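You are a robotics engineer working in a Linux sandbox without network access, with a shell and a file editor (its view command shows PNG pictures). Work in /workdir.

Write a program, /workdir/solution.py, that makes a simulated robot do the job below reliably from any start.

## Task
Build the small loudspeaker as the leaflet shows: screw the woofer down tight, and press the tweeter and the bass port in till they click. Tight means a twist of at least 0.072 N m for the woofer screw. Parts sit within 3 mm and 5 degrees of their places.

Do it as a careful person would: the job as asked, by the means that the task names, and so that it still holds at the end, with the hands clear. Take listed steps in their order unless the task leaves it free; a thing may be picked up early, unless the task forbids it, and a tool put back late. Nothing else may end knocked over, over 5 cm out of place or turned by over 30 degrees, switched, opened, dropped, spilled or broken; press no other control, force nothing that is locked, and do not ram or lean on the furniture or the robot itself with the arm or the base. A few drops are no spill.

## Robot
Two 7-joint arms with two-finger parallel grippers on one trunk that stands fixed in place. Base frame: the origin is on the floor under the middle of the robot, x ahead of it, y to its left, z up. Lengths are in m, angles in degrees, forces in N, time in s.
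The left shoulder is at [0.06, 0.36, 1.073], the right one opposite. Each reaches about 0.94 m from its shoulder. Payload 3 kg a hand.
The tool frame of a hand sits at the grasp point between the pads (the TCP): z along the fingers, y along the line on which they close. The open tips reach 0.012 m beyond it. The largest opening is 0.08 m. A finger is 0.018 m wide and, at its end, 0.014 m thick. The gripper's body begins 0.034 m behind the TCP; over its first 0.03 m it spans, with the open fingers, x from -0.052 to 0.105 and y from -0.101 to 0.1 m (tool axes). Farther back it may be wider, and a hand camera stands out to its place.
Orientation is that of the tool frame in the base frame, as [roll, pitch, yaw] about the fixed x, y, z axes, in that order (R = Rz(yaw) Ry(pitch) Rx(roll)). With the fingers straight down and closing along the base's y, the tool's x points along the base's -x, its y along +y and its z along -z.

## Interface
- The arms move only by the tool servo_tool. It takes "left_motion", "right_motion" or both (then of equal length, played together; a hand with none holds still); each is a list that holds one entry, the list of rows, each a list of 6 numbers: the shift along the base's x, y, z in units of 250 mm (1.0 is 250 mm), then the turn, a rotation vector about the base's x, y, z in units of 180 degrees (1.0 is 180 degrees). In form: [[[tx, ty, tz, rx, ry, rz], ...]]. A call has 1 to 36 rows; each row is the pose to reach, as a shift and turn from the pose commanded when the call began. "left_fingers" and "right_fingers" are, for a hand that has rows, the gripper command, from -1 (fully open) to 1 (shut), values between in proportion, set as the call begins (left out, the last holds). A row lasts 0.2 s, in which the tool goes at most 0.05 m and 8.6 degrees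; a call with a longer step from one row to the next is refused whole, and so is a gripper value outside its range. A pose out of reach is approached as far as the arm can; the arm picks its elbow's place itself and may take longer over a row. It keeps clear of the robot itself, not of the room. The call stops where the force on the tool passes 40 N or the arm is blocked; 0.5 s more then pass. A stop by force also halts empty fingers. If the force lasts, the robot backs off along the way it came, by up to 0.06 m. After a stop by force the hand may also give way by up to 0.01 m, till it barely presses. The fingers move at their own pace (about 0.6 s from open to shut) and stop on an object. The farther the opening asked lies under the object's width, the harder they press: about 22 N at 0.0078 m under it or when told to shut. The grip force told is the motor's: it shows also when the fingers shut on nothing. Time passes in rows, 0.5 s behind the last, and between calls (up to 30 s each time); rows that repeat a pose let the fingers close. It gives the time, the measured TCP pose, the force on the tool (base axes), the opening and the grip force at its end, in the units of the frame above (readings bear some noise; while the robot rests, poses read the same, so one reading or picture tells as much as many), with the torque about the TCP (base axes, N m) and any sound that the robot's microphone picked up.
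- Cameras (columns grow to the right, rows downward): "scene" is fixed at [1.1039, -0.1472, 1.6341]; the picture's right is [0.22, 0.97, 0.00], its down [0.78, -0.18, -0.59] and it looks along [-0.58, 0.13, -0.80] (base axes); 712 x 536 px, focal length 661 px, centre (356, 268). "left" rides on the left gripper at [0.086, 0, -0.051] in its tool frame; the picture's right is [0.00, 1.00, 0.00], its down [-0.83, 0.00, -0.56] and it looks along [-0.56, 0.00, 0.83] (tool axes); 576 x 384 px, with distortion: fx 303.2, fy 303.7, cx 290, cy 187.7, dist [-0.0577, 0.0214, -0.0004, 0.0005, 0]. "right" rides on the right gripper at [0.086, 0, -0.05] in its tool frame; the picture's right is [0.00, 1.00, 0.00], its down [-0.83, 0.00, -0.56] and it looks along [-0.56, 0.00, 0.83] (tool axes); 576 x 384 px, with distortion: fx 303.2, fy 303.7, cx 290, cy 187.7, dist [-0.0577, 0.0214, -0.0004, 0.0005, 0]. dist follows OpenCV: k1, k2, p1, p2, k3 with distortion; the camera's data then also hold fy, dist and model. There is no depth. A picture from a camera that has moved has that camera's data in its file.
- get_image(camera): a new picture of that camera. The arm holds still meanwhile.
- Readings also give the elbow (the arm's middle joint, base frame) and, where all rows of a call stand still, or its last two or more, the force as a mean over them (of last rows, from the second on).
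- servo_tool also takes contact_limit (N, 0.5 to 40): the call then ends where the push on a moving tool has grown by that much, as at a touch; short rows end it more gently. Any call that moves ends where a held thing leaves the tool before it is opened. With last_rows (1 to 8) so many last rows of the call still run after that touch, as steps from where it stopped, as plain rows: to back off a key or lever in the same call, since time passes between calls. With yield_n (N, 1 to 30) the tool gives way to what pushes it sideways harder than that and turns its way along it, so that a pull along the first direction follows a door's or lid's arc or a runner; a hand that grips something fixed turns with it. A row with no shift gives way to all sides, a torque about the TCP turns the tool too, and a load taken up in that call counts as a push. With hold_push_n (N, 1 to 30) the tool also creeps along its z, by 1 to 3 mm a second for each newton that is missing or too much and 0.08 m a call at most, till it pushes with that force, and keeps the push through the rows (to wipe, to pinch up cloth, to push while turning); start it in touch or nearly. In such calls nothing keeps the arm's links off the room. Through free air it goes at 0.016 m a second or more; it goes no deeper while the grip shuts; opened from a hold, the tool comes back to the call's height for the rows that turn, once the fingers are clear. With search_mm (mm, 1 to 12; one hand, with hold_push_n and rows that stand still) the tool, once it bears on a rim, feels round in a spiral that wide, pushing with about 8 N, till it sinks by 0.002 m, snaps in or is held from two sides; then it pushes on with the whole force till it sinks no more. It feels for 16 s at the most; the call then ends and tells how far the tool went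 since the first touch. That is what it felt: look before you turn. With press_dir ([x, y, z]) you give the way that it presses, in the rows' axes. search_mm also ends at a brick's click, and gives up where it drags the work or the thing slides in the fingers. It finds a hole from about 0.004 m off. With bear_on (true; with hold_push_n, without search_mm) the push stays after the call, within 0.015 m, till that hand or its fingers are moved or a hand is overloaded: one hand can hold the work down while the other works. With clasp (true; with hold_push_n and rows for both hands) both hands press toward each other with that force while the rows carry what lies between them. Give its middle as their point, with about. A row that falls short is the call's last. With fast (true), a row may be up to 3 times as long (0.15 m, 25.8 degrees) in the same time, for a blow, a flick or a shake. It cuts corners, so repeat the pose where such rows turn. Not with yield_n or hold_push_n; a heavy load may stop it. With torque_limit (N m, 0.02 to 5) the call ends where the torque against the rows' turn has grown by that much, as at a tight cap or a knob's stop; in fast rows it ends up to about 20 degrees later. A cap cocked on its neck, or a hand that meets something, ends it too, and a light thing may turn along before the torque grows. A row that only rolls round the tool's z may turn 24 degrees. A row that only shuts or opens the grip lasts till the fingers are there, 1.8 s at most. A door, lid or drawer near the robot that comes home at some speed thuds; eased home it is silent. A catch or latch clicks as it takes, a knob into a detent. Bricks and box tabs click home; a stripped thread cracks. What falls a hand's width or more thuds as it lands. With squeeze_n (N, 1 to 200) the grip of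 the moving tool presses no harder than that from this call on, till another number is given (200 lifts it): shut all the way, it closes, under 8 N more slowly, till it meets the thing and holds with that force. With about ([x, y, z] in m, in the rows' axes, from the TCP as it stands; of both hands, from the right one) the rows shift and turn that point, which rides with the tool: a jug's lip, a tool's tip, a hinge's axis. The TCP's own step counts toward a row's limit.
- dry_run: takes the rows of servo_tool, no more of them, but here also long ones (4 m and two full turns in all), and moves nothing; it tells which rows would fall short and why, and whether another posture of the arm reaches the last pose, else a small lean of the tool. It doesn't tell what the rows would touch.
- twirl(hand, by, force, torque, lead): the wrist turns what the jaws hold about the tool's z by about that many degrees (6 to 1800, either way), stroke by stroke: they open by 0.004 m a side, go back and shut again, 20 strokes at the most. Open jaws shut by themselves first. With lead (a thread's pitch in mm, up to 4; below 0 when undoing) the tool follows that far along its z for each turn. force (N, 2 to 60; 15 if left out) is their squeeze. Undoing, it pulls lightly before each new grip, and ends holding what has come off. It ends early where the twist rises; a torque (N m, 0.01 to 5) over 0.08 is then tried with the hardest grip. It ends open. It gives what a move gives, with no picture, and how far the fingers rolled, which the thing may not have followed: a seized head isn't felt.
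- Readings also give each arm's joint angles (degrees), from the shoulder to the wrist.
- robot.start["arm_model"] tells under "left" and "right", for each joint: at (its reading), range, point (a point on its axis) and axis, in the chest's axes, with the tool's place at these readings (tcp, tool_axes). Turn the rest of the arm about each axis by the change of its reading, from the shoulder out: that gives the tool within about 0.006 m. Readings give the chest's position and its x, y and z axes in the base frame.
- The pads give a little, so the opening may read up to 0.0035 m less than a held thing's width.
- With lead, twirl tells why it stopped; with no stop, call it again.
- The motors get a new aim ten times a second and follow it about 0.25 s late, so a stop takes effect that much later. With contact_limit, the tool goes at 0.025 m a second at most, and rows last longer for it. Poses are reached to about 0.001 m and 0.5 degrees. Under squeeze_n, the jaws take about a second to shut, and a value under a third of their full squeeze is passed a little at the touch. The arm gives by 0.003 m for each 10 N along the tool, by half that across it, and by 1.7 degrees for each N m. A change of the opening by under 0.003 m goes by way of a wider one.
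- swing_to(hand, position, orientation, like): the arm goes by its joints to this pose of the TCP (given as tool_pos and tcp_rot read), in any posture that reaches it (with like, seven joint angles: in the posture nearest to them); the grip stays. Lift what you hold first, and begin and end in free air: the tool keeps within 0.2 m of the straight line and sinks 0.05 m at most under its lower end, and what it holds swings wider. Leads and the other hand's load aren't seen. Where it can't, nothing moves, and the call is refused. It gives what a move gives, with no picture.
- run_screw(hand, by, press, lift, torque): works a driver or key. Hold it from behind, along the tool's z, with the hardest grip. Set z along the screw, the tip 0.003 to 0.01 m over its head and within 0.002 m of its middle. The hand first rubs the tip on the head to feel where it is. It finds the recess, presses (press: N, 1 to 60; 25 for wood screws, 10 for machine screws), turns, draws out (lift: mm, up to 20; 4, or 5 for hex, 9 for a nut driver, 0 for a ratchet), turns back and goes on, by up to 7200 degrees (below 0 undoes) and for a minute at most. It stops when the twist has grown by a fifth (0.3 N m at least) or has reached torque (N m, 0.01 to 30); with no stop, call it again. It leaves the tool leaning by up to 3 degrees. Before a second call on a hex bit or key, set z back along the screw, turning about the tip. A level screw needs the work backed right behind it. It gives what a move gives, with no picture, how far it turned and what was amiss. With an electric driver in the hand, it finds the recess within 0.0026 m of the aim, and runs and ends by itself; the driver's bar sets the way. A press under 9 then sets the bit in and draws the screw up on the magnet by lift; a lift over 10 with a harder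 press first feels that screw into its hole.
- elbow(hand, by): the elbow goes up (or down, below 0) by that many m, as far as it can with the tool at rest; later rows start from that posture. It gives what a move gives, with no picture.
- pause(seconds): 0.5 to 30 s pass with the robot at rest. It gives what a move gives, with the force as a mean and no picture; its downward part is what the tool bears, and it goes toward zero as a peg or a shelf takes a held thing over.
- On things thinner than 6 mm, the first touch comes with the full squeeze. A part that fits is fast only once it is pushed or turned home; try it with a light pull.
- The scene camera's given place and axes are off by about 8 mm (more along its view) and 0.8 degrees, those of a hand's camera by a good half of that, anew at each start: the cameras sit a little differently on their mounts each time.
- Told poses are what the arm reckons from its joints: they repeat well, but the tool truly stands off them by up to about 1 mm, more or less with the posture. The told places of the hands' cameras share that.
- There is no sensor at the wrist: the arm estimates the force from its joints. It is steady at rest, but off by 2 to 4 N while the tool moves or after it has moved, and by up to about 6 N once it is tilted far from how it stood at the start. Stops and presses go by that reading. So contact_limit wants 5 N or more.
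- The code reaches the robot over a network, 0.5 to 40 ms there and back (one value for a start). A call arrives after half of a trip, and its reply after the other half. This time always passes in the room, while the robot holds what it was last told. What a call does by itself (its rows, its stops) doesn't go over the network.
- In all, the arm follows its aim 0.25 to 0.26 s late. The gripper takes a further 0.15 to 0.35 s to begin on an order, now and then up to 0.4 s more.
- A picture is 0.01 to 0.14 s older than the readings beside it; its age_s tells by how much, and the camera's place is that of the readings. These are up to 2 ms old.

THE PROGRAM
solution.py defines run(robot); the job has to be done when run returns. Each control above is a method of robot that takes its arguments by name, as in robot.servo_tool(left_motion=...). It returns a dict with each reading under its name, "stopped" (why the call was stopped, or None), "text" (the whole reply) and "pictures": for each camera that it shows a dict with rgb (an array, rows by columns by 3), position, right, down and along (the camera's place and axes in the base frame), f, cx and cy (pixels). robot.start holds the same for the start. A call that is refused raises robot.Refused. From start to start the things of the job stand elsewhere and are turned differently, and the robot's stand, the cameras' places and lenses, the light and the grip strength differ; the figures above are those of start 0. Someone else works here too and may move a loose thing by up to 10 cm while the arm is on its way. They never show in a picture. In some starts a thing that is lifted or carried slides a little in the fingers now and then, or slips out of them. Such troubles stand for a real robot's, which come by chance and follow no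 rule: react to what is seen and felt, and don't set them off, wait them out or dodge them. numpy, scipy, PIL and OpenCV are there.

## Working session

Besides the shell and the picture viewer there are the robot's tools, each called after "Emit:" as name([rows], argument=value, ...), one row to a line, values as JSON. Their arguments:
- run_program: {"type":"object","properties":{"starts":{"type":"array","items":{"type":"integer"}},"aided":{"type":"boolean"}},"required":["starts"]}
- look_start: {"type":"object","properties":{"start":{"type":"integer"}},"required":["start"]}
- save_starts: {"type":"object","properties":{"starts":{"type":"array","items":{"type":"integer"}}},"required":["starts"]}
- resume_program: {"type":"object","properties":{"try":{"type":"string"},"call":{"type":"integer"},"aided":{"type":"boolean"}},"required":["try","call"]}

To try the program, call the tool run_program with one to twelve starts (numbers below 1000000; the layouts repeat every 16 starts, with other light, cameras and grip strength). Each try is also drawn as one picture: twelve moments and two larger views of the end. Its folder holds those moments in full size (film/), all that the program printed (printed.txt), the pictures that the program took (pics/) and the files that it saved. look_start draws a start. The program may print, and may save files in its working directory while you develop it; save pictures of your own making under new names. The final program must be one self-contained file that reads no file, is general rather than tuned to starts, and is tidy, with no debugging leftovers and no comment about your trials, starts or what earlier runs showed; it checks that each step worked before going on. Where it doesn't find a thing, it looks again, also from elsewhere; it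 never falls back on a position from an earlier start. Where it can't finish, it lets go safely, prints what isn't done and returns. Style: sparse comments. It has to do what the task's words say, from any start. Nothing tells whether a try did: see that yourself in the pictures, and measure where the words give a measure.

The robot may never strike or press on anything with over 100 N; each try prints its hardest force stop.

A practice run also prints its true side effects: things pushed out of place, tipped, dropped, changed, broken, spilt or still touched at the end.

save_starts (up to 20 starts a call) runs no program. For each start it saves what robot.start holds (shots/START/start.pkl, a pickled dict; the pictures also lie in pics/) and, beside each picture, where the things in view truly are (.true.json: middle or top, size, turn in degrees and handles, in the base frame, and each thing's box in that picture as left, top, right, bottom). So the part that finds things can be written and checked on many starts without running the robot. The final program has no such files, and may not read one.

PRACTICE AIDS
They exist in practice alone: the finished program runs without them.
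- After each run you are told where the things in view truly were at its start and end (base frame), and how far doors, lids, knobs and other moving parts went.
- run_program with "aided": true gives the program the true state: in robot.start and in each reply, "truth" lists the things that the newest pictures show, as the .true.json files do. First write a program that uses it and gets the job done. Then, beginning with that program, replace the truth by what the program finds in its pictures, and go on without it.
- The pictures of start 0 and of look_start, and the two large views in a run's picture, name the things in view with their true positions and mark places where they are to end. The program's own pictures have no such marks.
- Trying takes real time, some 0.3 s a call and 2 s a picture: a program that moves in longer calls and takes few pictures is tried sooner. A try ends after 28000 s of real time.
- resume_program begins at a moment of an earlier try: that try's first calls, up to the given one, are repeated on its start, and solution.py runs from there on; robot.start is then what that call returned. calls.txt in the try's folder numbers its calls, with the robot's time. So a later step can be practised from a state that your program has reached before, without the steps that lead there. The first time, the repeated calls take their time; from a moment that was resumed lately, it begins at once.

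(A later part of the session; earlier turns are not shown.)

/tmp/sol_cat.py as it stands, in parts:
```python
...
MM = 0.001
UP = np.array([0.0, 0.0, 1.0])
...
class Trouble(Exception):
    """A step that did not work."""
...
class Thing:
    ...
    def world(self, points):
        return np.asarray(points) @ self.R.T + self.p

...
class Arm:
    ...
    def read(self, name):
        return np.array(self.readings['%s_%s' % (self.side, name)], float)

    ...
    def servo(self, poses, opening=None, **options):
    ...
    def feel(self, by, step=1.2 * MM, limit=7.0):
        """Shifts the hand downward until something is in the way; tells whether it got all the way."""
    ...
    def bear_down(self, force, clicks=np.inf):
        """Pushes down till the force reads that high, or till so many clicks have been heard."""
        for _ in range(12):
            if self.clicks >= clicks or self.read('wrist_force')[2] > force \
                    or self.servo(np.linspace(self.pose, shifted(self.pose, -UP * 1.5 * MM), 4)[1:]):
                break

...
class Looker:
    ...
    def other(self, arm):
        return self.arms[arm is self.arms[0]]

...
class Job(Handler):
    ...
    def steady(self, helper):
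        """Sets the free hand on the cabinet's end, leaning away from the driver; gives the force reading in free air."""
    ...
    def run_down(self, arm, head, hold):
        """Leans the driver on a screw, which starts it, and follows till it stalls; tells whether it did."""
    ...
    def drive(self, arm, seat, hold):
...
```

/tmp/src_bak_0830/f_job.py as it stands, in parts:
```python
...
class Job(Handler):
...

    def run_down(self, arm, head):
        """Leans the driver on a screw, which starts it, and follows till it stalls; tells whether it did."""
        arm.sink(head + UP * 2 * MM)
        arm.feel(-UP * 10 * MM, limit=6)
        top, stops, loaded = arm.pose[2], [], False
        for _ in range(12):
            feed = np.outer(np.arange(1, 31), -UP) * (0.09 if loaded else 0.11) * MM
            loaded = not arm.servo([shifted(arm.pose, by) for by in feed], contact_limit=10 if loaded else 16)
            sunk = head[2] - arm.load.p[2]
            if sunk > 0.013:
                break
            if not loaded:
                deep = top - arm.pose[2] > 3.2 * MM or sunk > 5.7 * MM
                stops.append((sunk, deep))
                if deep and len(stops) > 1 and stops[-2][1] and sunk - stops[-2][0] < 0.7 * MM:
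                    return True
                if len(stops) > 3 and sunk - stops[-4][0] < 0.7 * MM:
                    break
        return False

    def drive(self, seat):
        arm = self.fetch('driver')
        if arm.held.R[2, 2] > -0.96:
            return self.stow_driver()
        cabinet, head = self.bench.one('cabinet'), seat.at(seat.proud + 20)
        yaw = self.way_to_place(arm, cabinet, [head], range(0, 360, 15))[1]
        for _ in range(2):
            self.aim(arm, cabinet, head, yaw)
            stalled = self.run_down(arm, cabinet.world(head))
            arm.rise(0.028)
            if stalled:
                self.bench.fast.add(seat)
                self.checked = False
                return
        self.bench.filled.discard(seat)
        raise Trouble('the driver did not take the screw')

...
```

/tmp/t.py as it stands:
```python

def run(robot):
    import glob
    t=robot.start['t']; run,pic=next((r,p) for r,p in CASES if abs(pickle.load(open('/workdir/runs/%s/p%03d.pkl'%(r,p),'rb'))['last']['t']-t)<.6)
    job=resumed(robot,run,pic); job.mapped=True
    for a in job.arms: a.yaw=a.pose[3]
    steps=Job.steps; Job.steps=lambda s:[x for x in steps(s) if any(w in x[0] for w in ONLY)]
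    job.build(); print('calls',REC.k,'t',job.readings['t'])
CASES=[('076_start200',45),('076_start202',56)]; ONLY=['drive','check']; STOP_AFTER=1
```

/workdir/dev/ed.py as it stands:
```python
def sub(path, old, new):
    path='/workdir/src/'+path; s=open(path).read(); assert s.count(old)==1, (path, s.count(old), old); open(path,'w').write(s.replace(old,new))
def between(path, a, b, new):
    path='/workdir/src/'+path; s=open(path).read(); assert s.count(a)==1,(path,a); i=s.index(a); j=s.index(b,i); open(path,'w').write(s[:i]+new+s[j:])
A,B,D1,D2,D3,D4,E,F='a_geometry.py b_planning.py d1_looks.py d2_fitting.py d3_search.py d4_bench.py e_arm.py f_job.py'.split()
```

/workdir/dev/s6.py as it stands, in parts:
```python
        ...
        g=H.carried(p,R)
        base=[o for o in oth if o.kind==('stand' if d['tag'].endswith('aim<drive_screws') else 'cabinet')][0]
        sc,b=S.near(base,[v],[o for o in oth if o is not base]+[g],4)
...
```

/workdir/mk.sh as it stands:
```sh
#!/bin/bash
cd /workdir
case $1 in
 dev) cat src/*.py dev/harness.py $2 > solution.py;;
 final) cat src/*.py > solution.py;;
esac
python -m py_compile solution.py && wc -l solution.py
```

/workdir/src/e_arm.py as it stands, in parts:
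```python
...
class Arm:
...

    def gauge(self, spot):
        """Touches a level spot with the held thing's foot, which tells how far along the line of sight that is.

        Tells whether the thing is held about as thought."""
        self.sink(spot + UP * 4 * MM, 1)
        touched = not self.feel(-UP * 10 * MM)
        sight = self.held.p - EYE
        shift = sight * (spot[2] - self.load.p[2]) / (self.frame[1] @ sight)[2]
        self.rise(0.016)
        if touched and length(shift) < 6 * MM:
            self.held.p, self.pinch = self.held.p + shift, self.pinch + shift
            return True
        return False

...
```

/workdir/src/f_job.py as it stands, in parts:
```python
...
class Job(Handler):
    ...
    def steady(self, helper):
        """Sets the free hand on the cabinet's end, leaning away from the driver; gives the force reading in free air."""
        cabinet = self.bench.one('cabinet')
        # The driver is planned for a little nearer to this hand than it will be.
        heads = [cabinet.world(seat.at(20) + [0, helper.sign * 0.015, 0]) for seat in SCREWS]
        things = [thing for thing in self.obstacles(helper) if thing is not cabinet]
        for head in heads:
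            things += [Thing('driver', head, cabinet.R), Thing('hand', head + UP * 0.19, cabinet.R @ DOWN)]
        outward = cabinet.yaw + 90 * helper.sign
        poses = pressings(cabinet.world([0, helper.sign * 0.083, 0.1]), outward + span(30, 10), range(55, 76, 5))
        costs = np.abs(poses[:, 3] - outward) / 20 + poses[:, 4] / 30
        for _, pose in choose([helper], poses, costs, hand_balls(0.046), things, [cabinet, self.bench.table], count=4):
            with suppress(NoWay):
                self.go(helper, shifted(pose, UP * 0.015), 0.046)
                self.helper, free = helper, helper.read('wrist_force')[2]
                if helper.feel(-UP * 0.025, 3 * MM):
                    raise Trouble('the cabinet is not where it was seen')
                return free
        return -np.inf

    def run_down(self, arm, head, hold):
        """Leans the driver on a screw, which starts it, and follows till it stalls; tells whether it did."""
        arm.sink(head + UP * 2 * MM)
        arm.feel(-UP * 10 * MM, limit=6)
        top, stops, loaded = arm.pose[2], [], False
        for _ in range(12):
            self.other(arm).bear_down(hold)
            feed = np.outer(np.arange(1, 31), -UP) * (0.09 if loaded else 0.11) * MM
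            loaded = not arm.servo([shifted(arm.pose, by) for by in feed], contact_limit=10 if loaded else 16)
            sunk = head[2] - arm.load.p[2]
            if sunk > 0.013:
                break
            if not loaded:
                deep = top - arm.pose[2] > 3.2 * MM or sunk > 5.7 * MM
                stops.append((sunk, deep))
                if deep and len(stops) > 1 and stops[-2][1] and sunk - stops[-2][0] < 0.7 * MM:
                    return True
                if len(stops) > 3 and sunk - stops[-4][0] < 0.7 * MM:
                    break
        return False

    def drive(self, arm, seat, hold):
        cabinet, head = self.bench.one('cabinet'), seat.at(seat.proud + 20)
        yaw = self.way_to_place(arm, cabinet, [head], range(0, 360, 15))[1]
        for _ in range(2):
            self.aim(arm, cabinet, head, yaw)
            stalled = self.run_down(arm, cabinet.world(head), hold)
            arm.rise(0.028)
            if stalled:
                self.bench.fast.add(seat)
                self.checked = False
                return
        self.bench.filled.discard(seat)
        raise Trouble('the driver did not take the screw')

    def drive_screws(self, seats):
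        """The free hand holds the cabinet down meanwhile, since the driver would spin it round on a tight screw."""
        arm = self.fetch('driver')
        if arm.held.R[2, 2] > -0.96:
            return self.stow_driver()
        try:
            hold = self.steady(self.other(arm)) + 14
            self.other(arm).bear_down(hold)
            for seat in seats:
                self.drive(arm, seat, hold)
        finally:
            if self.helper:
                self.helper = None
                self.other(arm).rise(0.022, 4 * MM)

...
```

```bash
cd /workdir && sed 's/<drive_screws//; s/ q\[[^]]*\]//' runs/077_start200/log.txt | cut -c1-235 | head -150
```

```text
1 t332.0 r move<follow_route<steady [0.5456, -0.1141, 0.8598] [-179.5, -65.3, 98.6] w0.0458 F[-1.4, 0.6, 0.2] 
2 t334.2 r feel<steady [0.5465, -0.1134, 0.8431] [-179.7, -65.2, 98.8] w0.0458 F[-0.2, 0.8, 1.0] ['touch'] T[-0.28, -0.02, -0.2] other F[-0.4, 1.2, 1.0]
3 t335.3 r feel<steady [0.5465, -0.1134, 0.843] [-180.0, -65.3, 99.1] w0.0458 F[0.2, 0.6, 1.0] ['touch'] T[-0.18, 0.07, -0.12] other F[-0.3, 0.5, 0.5]
4 t336.4 r bear_down [0.5467, -0.1133, 0.843] [-180.0, -65.3, 99.1] w0.0458 F[-0.2, 0.4, 3.1]  T[-0.21, 0.07, -0.12] other F[0.2, 0.8, 0.7]
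5 t337.6 r bear_down [0.5466, -0.1135, 0.8429] [179.9, -65.5, 99.1] w0.0458 F[-0.2, -0.4, 8.8]  T[-0.08, 0.05, -0.1] other F[0.1, 0.1, 0.1]
6 t338.7 r bear_down [0.5468, -0.1135, 0.8429] [179.9, -65.6, 99.2] w0.0458 F[-0.8, 0.1, 13.6]  T[-0.16, 0.02, -0.09] other F[0.0, 0.4, -0.1]
7 t339.8 r bear_down [0.5472, -0.1133, 0.8431] [179.9, -65.7, 99.3] w0.0458 F[-0.4, 1.4, 15.8]  T[-0.12, -0.07, -0.09] other F[-0.2, -0.2, -0.5]
   # place (0, np.float64(1.7763568394002505e-15), 0)
8 t341.8 l move<follow_route<travel<aim<drive [0.7216, 0.1387, 1.0493] [179.8, -0.2, -171.4] w0.0419 F[-0.8, 0.3, -5.0]  T[0.11, -0.23, 0.14] other F[-1.3, 1.6, 16.3]
9 t344.7 l move<follow_route<travel<aim<drive [0.5068, -0.0586, 1.0501] [179.7, 0.0, -170.7] w0.0419 F[0.5, 1.1, -3.5]  T[0.14, 0.13, -0.1] other F[-0.6, 1.2, 15.7]
10 pic 1 left aim<drive
   # locate 0.66 cabinet err [-2.7  0.4 -0. ] yaw 0.2 tilt 0.0/0
   # held 0.80 driver err [-0.4  1.1 -0.1] yaw -0.2 tilt 0.3/0
11 t345.6 l move<aim<drive [0.504, -0.0581, 1.0507] [-179.9, -0.1, -170.3] w0.0419 F[0.1, 0.3, -2.9]  T[0.21, -0.09, -0.2] other F[-1.5, 0.5, 16.1]
12 t346.5 l sink<run_down<drive [0.5045, -0.057, 1.0462] [180.0, -0.1, -170.4] w0.0419 F[1.0, -0.6, -3.9]  T[0.03, 0.11, -0.05] other F[-1.3, 0.7, 15.7]
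13 t347.2 l sink<run_down<drive [0.5039, -0.0568, 1.0424] [180.0, -0.1, -170.4] w0.0419 F[-0.2, 1.4, -1.7]  T[-0.13, 0.09, 0.09] other F[-2.1, 1.0, 16.2]
14 t348.2 l sink<run_down<drive [0.5044, -0.0578, 1.0375] [180.0, -0.1, -170.4] w0.0419 F[0.2, 0.2, -2.4]  T[0.03, 0.06, 0.04] other F[-1.3, 1.2, 15.9]
15 t350.5 l feel<run_down<drive [0.5049, -0.0577, 1.0326] [179.9, 0.0, -170.4] w0.0419 F[0.8, 1.7, -2.1] ['touch'] T[0.03, -0.08, 0.11] other F[-1.7, 1.2, -0.1]
16 t351.9 l feel<run_down<drive [0.505, -0.0575, 1.0326] [179.9, 0.0, -170.4] w0.0419 F[0.6, 0.5, -2.6] ['touch'] T[0.11, -0.09, 0.07] other F[-1.0, 1.3, -0.4]
17 t353.0 r bear_down<run_down<drive [0.5477, -0.1137, 0.8431] [-180.0, -65.7, 99.2] w0.0458 F[-1.2, 1.9, 2.8]  T[-0.24, -0.02, -0.34] other F[1.4, 0.8, -3.2]
18 t354.1 r bear_down<run_down<drive [0.548, -0.1133, 0.843] [179.9, -65.8, 99.2] w0.0458 F[-1.3, 1.3, 7.6]  T[-0.21, 0.01, -0.35] other F[1.0, 0.9, -3.6]
19 t355.3 r bear_down<run_down<drive [0.548, -0.1131, 0.843] [179.9, -65.9, 99.3] w0.0458 F[-1.2, 1.3, 10.6]  T[-0.25, -0.03, -0.37] other F[1.0, 0.5, -3.6]
20 t356.4 r bear_down<run_down<drive [0.5486, -0.1132, 0.8429] [179.8, -66.0, 99.3] w0.0458 F[-0.7, 1.7, 15.9]  T[-0.16, 0.16, -0.22] other F[0.7, -0.4, -3.8]
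21 t362.9 l run_down<drive [0.5047, -0.0579, 1.0321] [179.9, 0.0, -170.4] w0.0419 F[-0.4, 1.3, 3.2]  T[0.3, 0.02, 0.19] other F[-0.9, 1.8, 16.2]
22 t369.5 l run_down<drive [0.5046, -0.0578, 1.0302] [179.9, 0.0, -170.4] w0.0419 F[0.8, 1.0, 3.4]  T[0.33, 0.1, 0.26] other F[-0.1, 1.2, 16.2]
23 t376.5 l run_down<drive [0.5047, -0.0581, 1.0277] [180.0, 0.1, -169.8] w0.0419 F[-0.2, 1.2, -2.9] ['touch'] T[-0.02, -0.14, 0.0] other F[-1.4, 1.7, 0.5]
24 t377.6 r bear_down<run_down<drive [0.5491, -0.1126, 0.843] [179.9, -66.1, 99.2] w0.0458 F[-1.4, 1.5, 5.6]  T[-0.17, -0.04, -0.29] other F[-0.1, 0.4, -3.6]
25 t378.7 r bear_down<run_down<drive [0.5494, -0.1128, 0.8429] [179.9, -66.2, 99.3] w0.0458 F[-1.6, 2.5, 8.6]  T[-0.18, -0.04, -0.27] other F[-0.4, 1.0, -4.0]
26 t379.8 r bear_down<run_down<drive [0.5495, -0.1126, 0.8429] [179.9, -66.3, 99.3] w0.0458 F[-1.5, 2.2, 13.2]  T[-0.11, 0.02, -0.25] other F[-0.6, 0.0, -4.0]
27 t381.0 r bear_down<run_down<drive [0.5501, -0.1129, 0.843] [179.8, -66.4, 99.3] w0.0458 F[-1.1, 1.7, 16.9]  T[-0.08, 0.04, -0.19] other F[-0.5, -0.1, -4.4]
28 t387.5 l run_down<drive [0.505, -0.058, 1.0275] [179.9, 0.0, -169.8] w0.0419 F[-0.1, -0.6, 2.5]  T[0.15, -0.02, 0.13] other F[-1.3, 1.9, 15.9]
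29 t389.5 l run_down<drive [0.5047, -0.0579, 1.0282] [180.0, 0.1, -169.2] w0.0419 F[-0.5, -0.6, -2.6] ['touch'] T[0.09, -0.2, 0.01] other F[-1.3, 1.3, -0.1]
   # run_down True sunk 8.0
30 t390.4 l rise<drive [0.5055, -0.0582, 1.055] [179.9, 0.1, -169.2] w0.0419 F[0.7, 0.5, -2.8]  T[-0.16, 0.11, -0.15] other F[-1.3, 1.2, 1.0]
   # place (0, np.float64(1.2434497875801753e-14), 0)
31 t391.8 l move<follow_route<travel<aim<drive [0.5544, 0.0132, 1.0509] [-179.9, 0.0, -170.3] w0.0419 F[-2.0, -0.2, -2.9]  T[0.02, -0.46, -0.05] other F[-1.4, 0.8, 0.6]
32 pic 2 left aim<drive
   # locate 0.71 cabinet err [-2.6  0.2 -0. ] yaw 0.2 tilt 0.0/0
   # held 0.75 driver err [-0.9  0.8 -1.1] yaw -0.3 tilt 0.2/0
33 t392.7 l move<aim<drive [0.5561, 0.014, 1.0498] [-180.0, 0.0, -170.8] w0.0419 F[-0.8, 0.3, -3.7]  T[-0.08, -0.36, -0.05] other F[-1.7, -0.5, 0.9]
34 t393.6 l sink<run_down<drive [0.5549, 0.0119, 1.046] [-180.0, 0.0, -170.8] w0.0419 F[-0.6, -1.0, -4.0]  T[0.26, -0.31, -0.01] other F[-1.2, 0.0, 1.7]
35 t394.5 l sink<run_down<drive [0.5562, 0.0121, 1.0424] [-180.0, 0.0, -170.8] w0.0419 F[-1.3, 0.6, -4.0]  T[-0.02, -0.46, 0.04] other F[-1.0, -0.2, 1.6]
36 t395.5 l sink<run_down<drive [0.5553, 0.0124, 1.0379] [-180.0, 0.0, -170.8] w0.0419 F[0.1, -0.1, -3.5]  T[0.2, -0.26, 0.14] other F[-0.9, -0.2, 2.4]
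37 t397.6 l feel<run_down<drive [0.556, 0.0127, 1.0327] [179.9, 0.1, -170.8] w0.0419 F[-0.1, -0.2, -1.5] ['touch'] T[0.32, -0.24, 0.2] other F[-0.5, -0.7, 1.8]
38 t399.1 l feel<run_down<drive [0.5555, 0.0124, 1.0327] [179.9, 0.2, -170.8] w0.0419 F[-0.4, -0.5, -2.1] ['touch'] T[0.54, -0.17, 0.26] other F[-0.6, 0.9, 2.2]
39 t400.3 r bear_down<run_down<drive [0.5503, -0.1125, 0.843] [180.0, -66.5, 99.2] w0.0458 F[-1.3, 0.2, 3.6]  T[-0.33, -0.1, -0.29] other F[-1.5, 2.1, -2.5]
40 t401.4 r bear_down<run_down<drive [0.5504, -0.1124, 0.8429] [179.9, -66.6, 99.2] w0.0458 F[-1.1, 0.0, 8.6]  T[-0.28, -0.01, -0.15] other F[-0.9, 1.8, -2.0]
41 t402.5 r bear_down<run_down<drive [0.5511, -0.1121, 0.8428] [179.9, -66.7, 99.3] w0.0458 F[-1.7, 0.3, 11.6]  T[-0.26, 0.09, -0.29] other F[-0.4, 1.0, -2.1]
42 t403.6 r bear_down<run_down<drive [0.5513, -0.1123, 0.8427] [179.9, -66.8, 99.3] w0.0458 F[-2.6, 0.0, 16.8]  T[-0.15, 0.06, -0.36] other F[-0.5, 1.1, -2.3]
43 t410.2 l run_down<drive [0.555, 0.0128, 1.0324] [-180.0, 0.5, -170.7] w0.0419 F[1.5, 2.3, 3.4]  T[0.25, -0.08, 0.12] other F[-2.5, 0.4, 16.3]
44 t416.7 l run_down<drive [0.5549, 0.0129, 1.03] [-179.9, 0.4, -170.7] w0.0419 F[-0.2, 1.0, 5.1]  T[0.42, -0.24, 0.07] other F[-2.3, 0.6, 16.4]
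45 t423.2 l run_down<drive [0.5548, 0.0126, 1.0271] [-180.0, 0.4, -170.4] w0.0419 F[0.3, 0.9, 2.7]  T[0.58, -0.16, 0.16] other F[-2.0, 0.4, 17.0]
46 t424.9 l run_down<drive [0.5546, 0.0128, 1.0277] [-179.9, 0.4, -170.6] w0.0419 F[0.1, 0.0, -1.7] ['touch'] T[0.21, -0.06, -0.01] other F[-0.9, 0.1, 0.9]
47 t426.0 r bear_down<run_down<drive [0.5521, -0.1121, 0.8429] [180.0, -66.9, 99.2] w0.0458 F[-1.2, 0.6, 5.9]  T[-0.17, -0.02, -0.33] other F[0.1, 0.0, -2.8]
48 t427.1 r bear_down<run_down<drive [0.5527, -0.1118, 0.8428] [179.9, -67.0, 99.3] w0.0458 F[-1.3, 1.6, 8.6]  T[-0.23, 0.07, -0.22] other F[0.5, 0.1, -3.6]
49 t428.3 r bear_down<run_down<drive [0.5534, -0.1122, 0.8429] [179.9, -67.1, 99.3] w0.0458 F[-1.9, 0.7, 14.0]  T[-0.2, 0.08, -0.09] other F[0.3, 0.4, -3.4]
50 t429.4 r bear_down<run_down<drive [0.5534, -0.1124, 0.8429] [179.8, -67.2, 99.4] w0.0458 F[-1.5, 1.4, 16.3]  T[-0.17, 0.21, -0.04] other F[-0.3, 0.0, -3.3]
51 t435.9 l run_down<drive [0.5549, 0.0127, 1.0267] [-179.9, 0.4, -170.2] w0.0419 F[-0.8, -0.3, 3.5]  T[0.28, -0.18, 0.23] other F[-1.6, 1.6, 16.5]
52 t438.0 l run_down<drive [0.5546, 0.0128, 1.0272] [-179.9, 0.6, -170.0] w0.0419 F[1.3, -0.6, -2.1] ['touch'] T[0.35, 0.24, 0.03] other F[-1.3, 1.0, 0.0]
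   # run_down True sunk 8.8
53 t438.9 l rise<drive [0.5548, 0.0132, 1.0549] [-179.8, 0.6, -170.0] w0.0419 F[-1.1, 0.2, -2.8]  T[0.11, -0.16, -0.07] other F[-0.6, 1.3, 0.3]
   # place (0, np.float64(7.105427357601002e-15), 0)
54 t440.1 l move<follow_route<travel<aim<drive [0.4946, 0.0028, 1.0501] [-179.9, 0.2, -171.0] w0.0419 F[0.5, -0.3, -4.5]  T[0.44, 0.09, 0.03] other F[-0.8, 1.6, 0.0]
55 pic 3 left aim<drive
   # locate 0.64 cabinet err [-3.   1.4 -0. ] yaw 0.2 tilt 0.0/0
   # held 0.81 driver err [-0.6  0.4 -0.7] yaw -0.1 tilt 0.2/0
56 t441.0 l move<aim<drive [0.4933, 0.0042, 1.0491] [-179.4, 0.0, -170.9] w0.0419 F[0.8, 0.6, -1.9]  T[0.27, 0.1, 0.03] other F[-1.1, 1.1, -0.2]
57 t441.9 l sink<run_down<drive [0.4941, 0.0042, 1.044] [-179.4, 0.0, -170.9] w0.0419 F[-0.8, 0.1, -1.8]  T[0.05, -0.28, -0.02] other F[-0.5, 0.9, 0.0]
58 t442.6 l sink<run_down<drive [0.494, 0.0052, 1.0411] [-179.4, 0.0, -171.0] w0.0419 F[-0.5, -0.4, -2.8]  T[0.27, -0.22, 0.0] other F[-1.1, 0.4, 0.4]
59 t443.6 l sink<run_down<drive [0.4939, 0.004, 1.0371] [-179.4, 0.0, -170.9] w0.0419 F[-0.1, 0.5, -1.4]  T[0.06, -0.14, 0.04] other F[-1.5, 0.3, 0.2]
60 t445.8 l feel<run_down<drive [0.4941, 0.0043, 1.0322] [-179.5, 0.2, -171.0] w0.0419 F[-0.2, 0.4, -2.0] ['touch'] T[0.06, -0.2, 0.06] other F[-1.4, 0.4, -0.1]
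61 t447.2 l feel<run_down<drive [0.4945, 0.0045, 1.0321] [-179.5, 0.1, -171.0] w0.0419 F[-0.1, -0.5, -2.7] ['touch'] T[0.17, -0.14, -0.01] other F[-1.5, 0.3, 0.5]
62 t448.3 r bear_down<run_down<drive [0.5535, -0.1124, 0.8427] [-180.0, -67.3, 99.2] w0.0458 F[-2.0, 0.2, 3.5]  T[-0.09, -0.08, -0.17] other F[0.2, -0.4, -3.7]
63 t449.4 r bear_down<run_down<drive [0.5536, -0.1121, 0.8428] [180.0, -67.4, 99.3] w0.0458 F[-1.8, -0.1, 8.2]  T[0.15, -0.03, -0.18] other F[0.3, -0.5, -3.9]
64 t450.5 r bear_down<run_down<drive [0.5543, -0.1123, 0.8427] [180.0, -67.5, 99.3] w0.0458 F[-1.6, 0.4, 11.4]  T[-0.14, 0.16, -0.21] other F[0.6, -0.8, -3.2]
65 t451.7 r bear_down<run_down<drive [0.5546, -0.1122, 0.8426] [179.9, -67.6, 99.4] w0.0458 F[-2.6, 0.9, 17.0]  T[-0.27, 0.22, -0.41] other F[0.7, -1.5, -3.0]
66 t458.2 l run_down<drive [0.4941, 0.0045, 1.0316] [-179.6, 0.3, -170.9] w0.0419 F[0.8, -0.6, 3.4]  T[0.43, -0.11, 0.11] other F[-1.5, 0.4, 16.4]
67 t464.7 l run_down<drive [0.4938, 0.0046, 1.0295] [-179.5, 0.3, -170.9] w0.0419 F[1.1, -0.3, 3.0]  T[0.2, -0.18, 0.26] other F[-2.1, 0.2, 16.4]
68 t471.5 l run_down<drive [0.4948, 0.0044, 1.027] [-179.5, 0.1, -170.3] w0.042 F[0.1, -1.5, -1.0] ['stopped in row 30 (left hand): the force on the tool passed its limit at 40 N (the readings are from after the stop); the commanded po
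69 t472.6 r bear_down<run_down<drive [0.5551, -0.1119, 0.8428] [-180.0, -67.8, 99.3] w0.0458 F[-1.8, 0.0, 5.3]  T[-0.09, 0.23, -0.4] other F[-1.4, -1.3, -1.8]
70 t473.7 r bear_down<run_down<drive [0.5553, -0.112, 0.8428] [-180.0, -67.8, 99.3] w0.0458 F[-1.5, 0.8, 8.5]  T[-0.21, 0.24, -0.29] other F[-1.1, -0.4, -2.2]
71 t474.8 r bear_down<run_down<drive [0.5563, -0.1123, 0.8426] [180.0, -68.0, 99.3] w0.0458 F[-1.5, 1.2, 14.7]  T[-0.28, 0.11, -0.33] other F[-0.5, -1.0, -2.5]
72 t481.4 l run_down<drive [0.4941, 0.0047, 1.0259] [-179.4, 0.3, -169.9] w0.042 F[1.2, -0.2, 5.1]  T[0.0, -0.11, 0.5] other F[-1.7, 0.9, 14.2]
73 t482.5 r bear_down<run_down<drive [0.5565, -0.1116, 0.8425] [180.0, -68.0, 99.3] w0.0458 F[-2.4, -1.1, 16.5]  T[-0.23, -0.05, -0.47] other F[0.5, -0.2, 2.9]
74 t484.1 l run_down<drive [0.4941, 0.0048, 1.0258] [-179.3, 0.4, -169.6] w0.0419 F[0.5, -1.6, -1.5] ['touch'] T[-0.26, -0.22, 0.05] other F[-1.9, 0.2, 0.8]
75 t485.2 r bear_down<run_down<drive [0.5572, -0.1115, 0.8427] [180.0, -68.1, 99.3] w0.0458 F[-0.9, 0.1, 5.4]  T[-0.14, -0.13, -0.18] other F[-0.7, 0.4, -2.5]
76 t486.3 r bear_down<run_down<drive [0.5577, -0.1113, 0.8427] [-180.0, -68.2, 99.3] w0.0458 F[-1.1, 0.0, 8.8]  T[-0.15, -0.04, -0.3] other F[-0.8, 0.1, -3.0]
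77 t487.5 r bear_down<run_down<drive [0.5576, -0.1115, 0.8426] [-180.0, -68.3, 99.3] w0.0458 F[-0.4, 0.1, 13.5]  T[-0.04, 0.06, -0.16] other F[0.0, -0.3, -3.0]
78 t488.6 r bear_down<run_down<drive [0.5578, -0.111, 0.8427] [-180.0, -68.4, 99.3] w0.0458 F[-1.1, -0.2, 15.6]  T[-0.03, 0.06, -0.24] other F[0.2, -0.4, -3.5]
79 t495.1 l run_down<drive [0.494, 0.0045, 1.0254] [-179.4, 0.6, -169.6] w0.0419 F[-1.7, 0.5, 4.9]  T[0.1, -0.3, -0.12] other F[-0.8, -0.3, 16.8]
80 t496.3 l run_down<drive [0.4941, 0.0047, 1.0243] [-179.3, 0.6, -169.6] w0.0419 F[1.7, -0.1, -4.4] ['touch'] T[0.03, -0.2, 0.02] other F[-0.7, 0.2, 1.6]
81 t497.4 r bear_down<run_down<drive [0.5585, -0.1107, 0.8427] [-180.0, -68.5, 99.3] w0.0458 F[-1.4, 1.0, 6.5]  T[-0.23, -0.21, -0.26] other F[0.9, 0.0, -6.2]
82 t498.6 r bear_down<run_down<drive [0.5592, -0.1105, 0.8426] [180.0, -68.6, 99.4] w0.0458 F[-1.5, 1.0, 9.1]  T[-0.13, 0.03, -0.23] other F[0.6, -0.5, -6.5]
83 t499.7 r bear_down<run_down<drive [0.5593, -0.1107, 0.8426] [179.9, -68.7, 99.4] w0.0458 F[-1.4, 1.5, 14.0]  T[-0.06, 0.12, -0.25] other F[0.3, -0.8, -5.9]
84 t500.8 r bear_down<run_down<drive [0.5596, -0.1104, 0.8425] [179.9, -68.8, 99.5] w0.0458 F[-2.0, 2.0, 16.6]  T[-0.03, 0.1, -0.23] other F[-0.1, -0.4, -5.5]
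85 t507.4 l run_down<drive [0.4938, 0.0045, 1.0243] [-179.3, 0.6, -169.6] w0.0419 F[1.6, -0.2, 2.1]  T[0.24, -0.08, 0.06] other F[-2.0, 1.7, 16.5]
86 t508.6 l run_down<drive [0.4945, 0.0045, 1.0252] [-179.3, 0.5, -169.0] w0.0419 F[0.0, 0.1, 1.8] ['stopped in row 4 (left hand): the force on the tool passed its limit at 40 N (the readings are from after the stop); the commanded pos
   # run_down True sunk 9.6
87 t509.5 l rise<drive [0.4939, 0.0051, 1.0521] [-179.3, 0.5, -169.0] w0.0419 F[-0.9, 0.5, -4.1]  T[0.07, -0.19, -0.01] other F[-1.8, 1.0, 0.6]
   # place (0, np.float64(3.552713678800501e-15), 0)
88 t510.8 l move<follow_route<travel<aim<drive [0.5648, -0.0481, 1.0488] [-179.7, 0.3, -170.6] w0.0419 F[-0.3, 0.6, -4.3]  T[0.02, -0.27, -0.11] other F[-2.7, 0.2, -0.8]
89 pic 4 left aim<drive
   # locate 0.73 cabinet err [-1.6  1.3 -0. ] yaw 0.1 tilt 0.0/0
   # held 0.83 driver err [-0.6  0.4 -0.8] yaw -0.6 tilt 0.1/0
90 t511.7 l move<aim<drive [0.5662, -0.0482, 1.0467] [-179.8, -0.1, -171.0] w0.0419 F[0.3, -0.2, -2.9]  T[0.24, -0.04, -0.02] other F[-3.1, -0.1, 0.9]
91 t512.6 l sink<run_down<drive [0.5662, -0.0479, 1.0428] [-179.9, -0.1, -171.0] w0.0419 F[-0.4, 0.8, -2.9]  T[0.18, -0.13, 0.0] other F[-3.0, 0.4, 0.1]
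92 t513.6 l sink<run_down<drive [0.5665, -0.0487, 1.0391] [-179.8, -0.1, -171.0] w0.0419 F[-0.6, 0.5, -3.0]  T[0.12, -0.2, 0.16] other F[-3.1, 0.2, 0.1]
93 t514.5 l sink<run_down<drive [0.5661, -0.0486, 1.0347] [-179.8, -0.1, -171.0] w0.0419 F[0.2, -0.2, -3.5]  T[0.22, -0.02, 0.12] other F[-2.8, -0.1, -0.2]
94 t516.8 l feel<run_down<drive [0.566, -0.048, 1.0285] [-179.8, 0.3, -171.0] w0.0419 F[0.3, -0.2, -0.9] ['touch'] T[0.09, -0.19, 0.17] other F[-2.8, 0.4, -0.1]
95 t518.3 l feel<run_down<drive [0.5661, -0.0481, 1.0285] [-179.8, 0.3, -171.0] w0.0419 F[0.5, -0.1, -2.4] ['touch'] T[0.09, -0.05, 0.16] other F[-2.4, 1.0, -0.1]
96 t519.4 r bear_down<run_down<drive [0.5597, -0.1103, 0.8426] [-180.0, -68.9, 99.4] w0.0458 F[-3.0, 1.0, 2.4]  T[0.06, 0.18, -0.31] other F[-0.6, -0.2, -3.1]
97 t520.5 r bear_down<run_down<drive [0.5598, -0.11, 0.8426] [179.9, -69.0, 99.4] w0.0458 F[-2.5, 0.3, 7.8]  T[-0.04, 0.23, -0.36] other F[-0.2, 0.3, -3.3]
98 t521.7 r bear_down<run_down<drive [0.5609, -0.1101, 0.8425] [179.9, -69.1, 99.5] w0.0458 F[-1.7, -0.2, 12.9]  T[-0.01, 0.25, -0.18] other F[-0.4, 1.3, -3.4]
99 t522.8 r bear_down<run_down<drive [0.5609, -0.1101, 0.8425] [179.9, -69.2, 99.6] w0.0458 F[-2.5, 0.2, 15.0]  T[0.08, 0.28, -0.27] other F[-0.4, 1.3, -3.4]
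100 t529.3 l run_down<drive [0.5655, -0.0481, 1.0283] [-179.8, 0.5, -171.0] w0.0419 F[-0.8, 1.2, 3.5]  T[0.02, -0.23, 0.16] other F[-2.5, 0.2, 15.4]
101 t535.9 l run_down<drive [0.5654, -0.0481, 1.0259] [-179.8, 0.5, -171.0] w0.0419 F[0.5, -1.4, 4.3]  T[0.33, -0.02, 0.07] other F[-2.2, 0.5, 15.0]
102 t542.9 l run_down<drive [0.5655, -0.0481, 1.0234] [-179.9, 0.4, -170.7] w0.0419 F[-0.1, -0.3, -3.0] ['touch'] T[0.21, -0.12, 0.27] other F[-1.4, 0.0, 1.1]
103 t544.0 r bear_down<run_down<drive [0.5615, -0.11, 0.8425] [179.9, -69.4, 99.5] w0.0458 F[-1.9, -0.1, 5.2]  T[-0.04, 0.07, -0.26] other F[1.2, -0.4, -3.5]
104 t545.2 r bear_down<run_down<drive [0.5621, -0.1098, 0.8425] [179.9, -69.4, 99.5] w0.0458 F[-2.8, 0.5, 7.5]  T[-0.07, 0.05, -0.44] other F[0.7, -1.3, -4.2]
105 t546.3 r bear_down<run_down<drive [0.562, -0.1098, 0.8424] [179.9, -69.6, 99.6] w0.0458 F[-1.9, 0.7, 13.0]  T[-0.11, 0.23, -0.18] other F[0.1, -1.0, -4.1]
106 t547.4 r bear_down<run_down<drive [0.5621, -0.1099, 0.8424] [179.9, -69.7, 99.6] w0.0458 F[-2.2, 1.3, 15.6]  T[-0.05, 0.26, -0.15] other F[0.0, -0.4, -4.1]
107 t554.0 l run_down<drive [0.5659, -0.0481, 1.0237] [-179.8, 0.4, -170.6] w0.0419 F[0.8, -1.0, 2.4]  T[0.23, -0.26, 0.12] other F[-2.0, 1.4, 15.4]
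108 t555.4 l run_down<drive [0.5655, -0.0485, 1.0242] [-179.9, 0.5, -170.0] w0.0419 F[1.1, 0.2, -2.4] ['touch'] T[0.08, -0.13, 0.14] other F[-2.3, 1.4, 0.2]
   # run_down True sunk 8.4
109 t556.4 l rise<drive [0.5664, -0.0482, 1.052] [-179.9, 0.5, -170.0] w0.0419 F[-0.4, 0.3, -5.4]  T[0.19, -0.14, -0.17] other F[-2.5, 1.0, 0.8]
110 t558.1 r rise [0.5626, -0.1102, 0.8642] [179.8, -69.6, 99.6] w0.0458 F[-0.7, 1.2, -0.9] 
   # place (0, np.float64(0.9435677455940974), 0)
111 t562.9 r move<follow_route<park<travel<aim<insert<stow_driver [0.4799, -0.3806, 1.1999] [-179.9, 0.0, -179.8] w0.0458 F[-1.7, -0.5, 1.0] 
112 t565.4 l move<follow_route<travel<aim<insert<stow_driver [0.7225, 0.1383, 1.0053] [-179.8, 0.3, -171.2] w0.0419 F[-0.3, 0.6, -2.4] 
113 pic 5 left aim<insert<stow_driver
   # locate 0.12 stand err [-1.9  0.3 -0. ] yaw 0.0 tilt 0.0/0
   # held 0.86 driver err [-0.4  0.7 -0.8] yaw -0.2 tilt 0.2/1
114 t566.5 l move<aim<insert<stow_driver [0.7208, 0.1391, 1.0036] [-179.5, -0.2, -171.2] w0.0419 F[0.5, -0.8, -3.2] 
115 t567.4 l sink<insert<stow_driver [0.7225, 0.1399, 1.0] [-179.6, -0.1, -171.2] w0.0419 F[-0.1, -0.5, -3.7] 
116 t568.4 l sink<insert<stow_driver [0.7215, 0.1392, 0.9954] [-179.6, -0.1, -171.2] w0.0419 F[-0.3, 1.1, -4.4] 
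117 t569.1 l sink<insert<stow_driver [0.7214, 0.1402, 0.9923] [-179.6, -0.1, -171.2] w0.0419 F[0.2, -0.3, -3.9] 
118 t571.0 l feel<insert<stow_driver [0.7218, 0.1403, 0.9841] [-179.6, -0.1, -171.2] w0.0419 F[1.1, -0.7, -3.5] 
119 t575.5 l feel<insert<stow_driver [0.7214, 0.1402, 0.9263] [-179.6, -0.1, -171.2] w0.0419 F[0.4, -0.1, -2.3] 
120 t577.5 l fingers<release<stow_driver [0.7214, 0.1402, 0.9262] [-179.6, -0.1, -171.2] w0.0529 F[-0.3, 0.4, -1.3] 
121 t578.8 l rise<release<stow_driver [0.7216, 0.1402, 0.9559] [-179.6, -0.1, -171.2] w0.0529 F[-1.2, 1.1, -0.8] 
122 pic 6 left stow_driver
   # locate 0.70 driver err [-1.2  0.2 -0. ] yaw -0.3 tilt 0.0/0
123 t580.0 l move<follow_route<park<travel<reach<close_views<check_screws [0.7216, 0.1399, 0.9856] [-179.6, -0.1, -171.2] w0.0529 F[0.1, 1.1, 0.6] 
124 t583.1 l move<follow_route<park<travel<reach<close_views<check_screws [0.4994, 0.3098, 1.2903] [179.9, 0.0, -179.9] w0.0529 F[0.0, 0.3, -0.3] 
125 t586.0 r move<follow_route<travel<reach<close_views<check_screws [0.5303, -0.0214, 0.8987] [-179.9, 14.9, -179.8] w0.0458 F[-1.0, 0.6, 0.8] 
126 pic 7 right close_views<check_screws
127 t590.7 r move<follow_route<travel<reach<close_views<check_screws [0.5245, -0.0126, 0.8962] [180.0, 4.9, -60.0] w0.0458 F[0.4, 1.4, 0.4] 
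128 pic 8 right close_views<check_screws
   # in_seat 0.57 screw err [-2.5  0.4 -0. ] yaw 25.1 tilt 0.1/0 off [-0.2 -0.3 -0. ] 0.0
   # in_seat 0.56 screw err [-1.8  0.8 -0.6] yaw -32.9 tilt 0.1/0 off [ 0.2  0.  -0.6] -0.0
```

View /workdir/runs/077_start200/film.png

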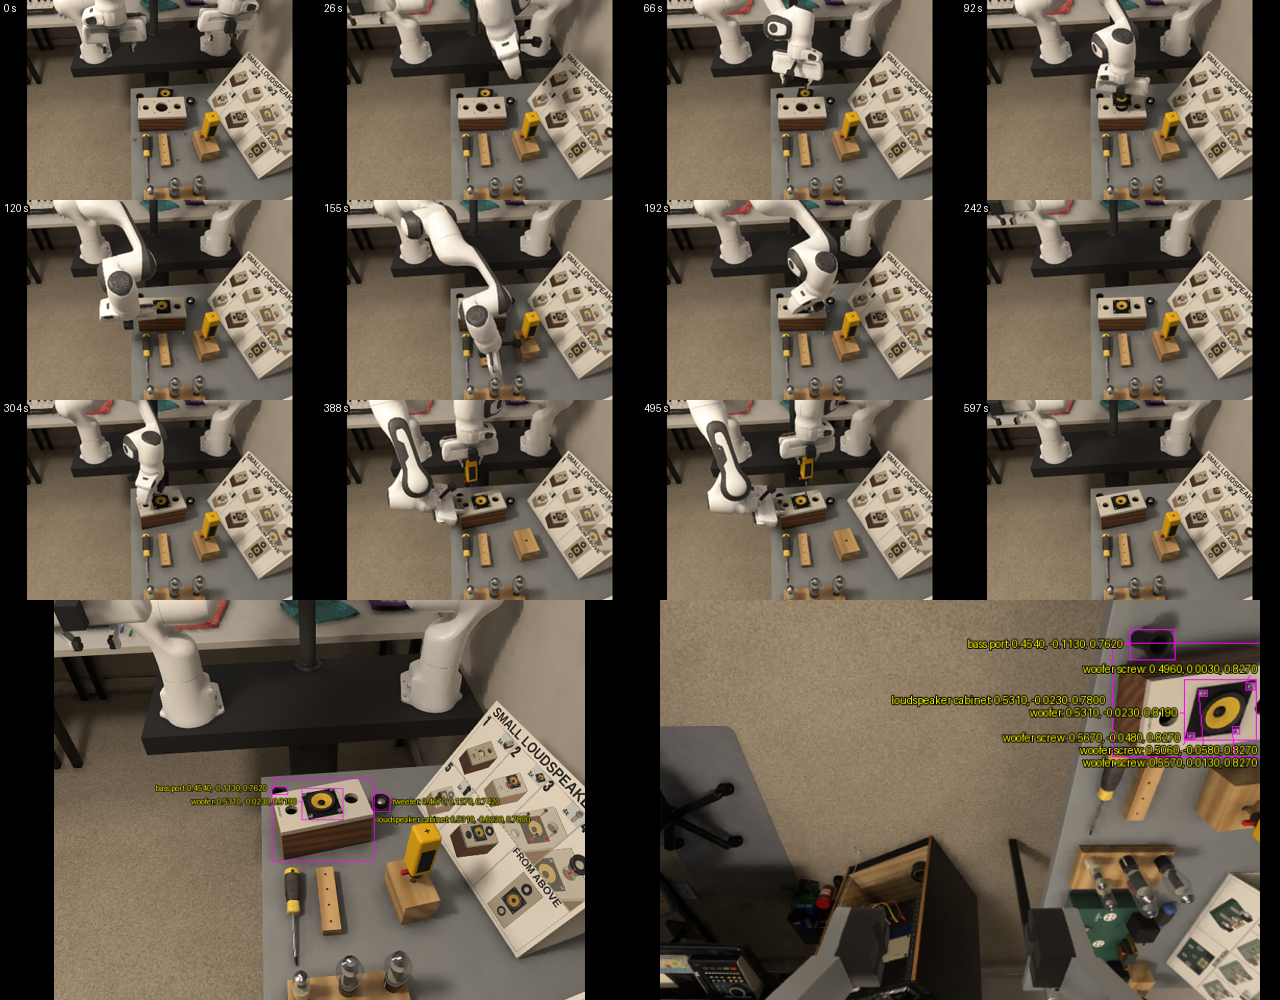

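```bash
cd /workdir/dev && cat > e_tmp.py <<'E'
from ed import *
sub(F,"""        \"\"\"Sets the free hand on the cabinet's end, leaning away from the driver; gives the force reading in free air.\"\"\"""","""        \"\"\"Sets the free hand on the cabinet's end, leaning away from the driver, if there is room for that.\"\"\"""")
sub(F,"""                self.helper, free = helper, helper.read('wrist_force')[2]
                if helper.feel(-UP * 0.025, 3 * MM):
                    raise Trouble('the cabinet is not where it was seen')
                return free
        return -np.inf
""","""                self.helper = helper
                if helper.feel(-UP * 0.025, 3 * MM):
                    raise Trouble('the cabinet is not where it was seen')
                return
""")
sub(F,"def run_down(self, arm, head, hold):","def run_down(self, arm, head):")
sub(F,"            self.other(arm).bear_down(hold)\n            feed","            if self.helper:\n                self.helper.bear_on(16)\n            feed")
sub(F,"def drive(self, arm, seat, hold):","def drive(self, arm, seat):")
sub(F,"cabinet.world(head), hold)","cabinet.world(head))")
sub(F,"""            hold = self.steady(self.other(arm)) + 14
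            self.other(arm).bear_down(hold)
            for seat in seats:
                self.drive(arm, seat, hold)
""","""            self.steady(self.other(arm))
            for seat in seats:
                self.drive(arm, seat)
""")
sub(E,"    def gauge(self, spot):",'''    def bear_on(self, force):
        """Keeps a downward push on what the hand touches while the other hand works."""
        if self.read('wrist_force')[2] < force * 0.7:
            self.servo([self.pose] * 8, hold_push_n=force, bear_on=True, press_dir=[0, 0, -1])

    def gauge(self, spot):''')
E
python e_tmp.py; cd ..; ./mk.sh dev /tmp/t.py
```

```text
2327 solution.py
```

Emit:
resume_program(try="076_start200", call=185, aided=true)

```text
start 200: the program ran to its end; ended at 537 s after 86 calls; force stops 3, the hardest at 40 N; side effects: none; picture: runs/078_start200/film.png
truly, at the start (base frame, m): loudspeaker cabinet middle [0.559, -0.021, 0.78], turned -3.0 degrees; woofer middle [0.426, 0.009, 0.753], turned -14.0 degrees; woofer screw middle [0.651, -0.151, 0.74], turned 115.0 degrees; woofer screw middle [0.514, 0.113, 0.74], turned -147.0 degrees; woofer screw middle [0.642, 0.065, 0.74], turned 39.0 degrees; woofer screw middle [0.76, 0.016, 0.74], turned -2.0 degrees; tweeter middle [0.467, 0.127, 0.742], turned 103.0 degrees; bass port middle [0.454, -0.113, 0.762], turned 7.0 degrees; electric cross screwdriver middle [0.723, 0.138, 0.889], turned 8.0 degrees; loudspeaker leaflet middle [0.64, 0.356, 0.863], turned 14.0 degrees; way bar (green end pushed in: it drives in; red: o middle [0.723, 0.133, 0.838], slid to 0.005 (shut -0.005, open 0.005); electric cross screwdriver shaft middle [0.723, 0.138, 0.785], turned to -0.0 degrees (shut 0.0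, open 360.0); yellow screwdriver block middle [0.722, 0.139, 0.765], turned 8.0 degrees; cross screwdriver middle [0.74, -0.098, 0.745], turned -1.0 degrees; woofer screw block middle [0.715, -0.027, 0.742], turned 0.0 degrees
truly, at the end (base frame, m): loudspeaker cabinet middle [0.532, -0.023, 0.78], turned 9.0 degrees; woofer middle [0.531, -0.022, 0.819], turned 9.0 degrees; woofer screw middle [0.567, -0.048, 0.827], turned -4.0 degrees; woofer screw middle [0.496, 0.003, 0.827], turned 89.0 degrees; woofer screw middle [0.506, -0.058, 0.827], turned 138.0 degrees; woofer screw middle [0.557, 0.013, 0.827], turned 42.0 degrees; tweeter middle [0.467, 0.127, 0.742], turned 103.0 degrees; bass port middle [0.454, -0.113, 0.762], turned 7.0 degrees
truly, parts that move: way bar (green end pushed in: it drives in; red: o slides from -5 (shut) to 5 (open) mm: 5 at the start, 5 to 5 on the way, 5 at the end; electric cross screwdriver shaft turns from 0 (shut) to 360 (open) degrees: -0 at the start, -9911.4 to -0 on the way, -9911.4 at the end
  call 45 run_down<drive<drive_screws ['stopped in row 30 (left hand): the force on the tool passed its limit at 40 N (the reading']
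  call 61 run_down<drive<drive_screws ['stopped in row 7 (left hand): the force on the tool passed its limit at 40 N (the readings']
  call 63 run_down<drive<drive_screws ['stopped in row 30 (left hand): the force on the tool passed its limit at 40 N (the reading']
The loudspeaker is built.
calls 85 t 537.4
```

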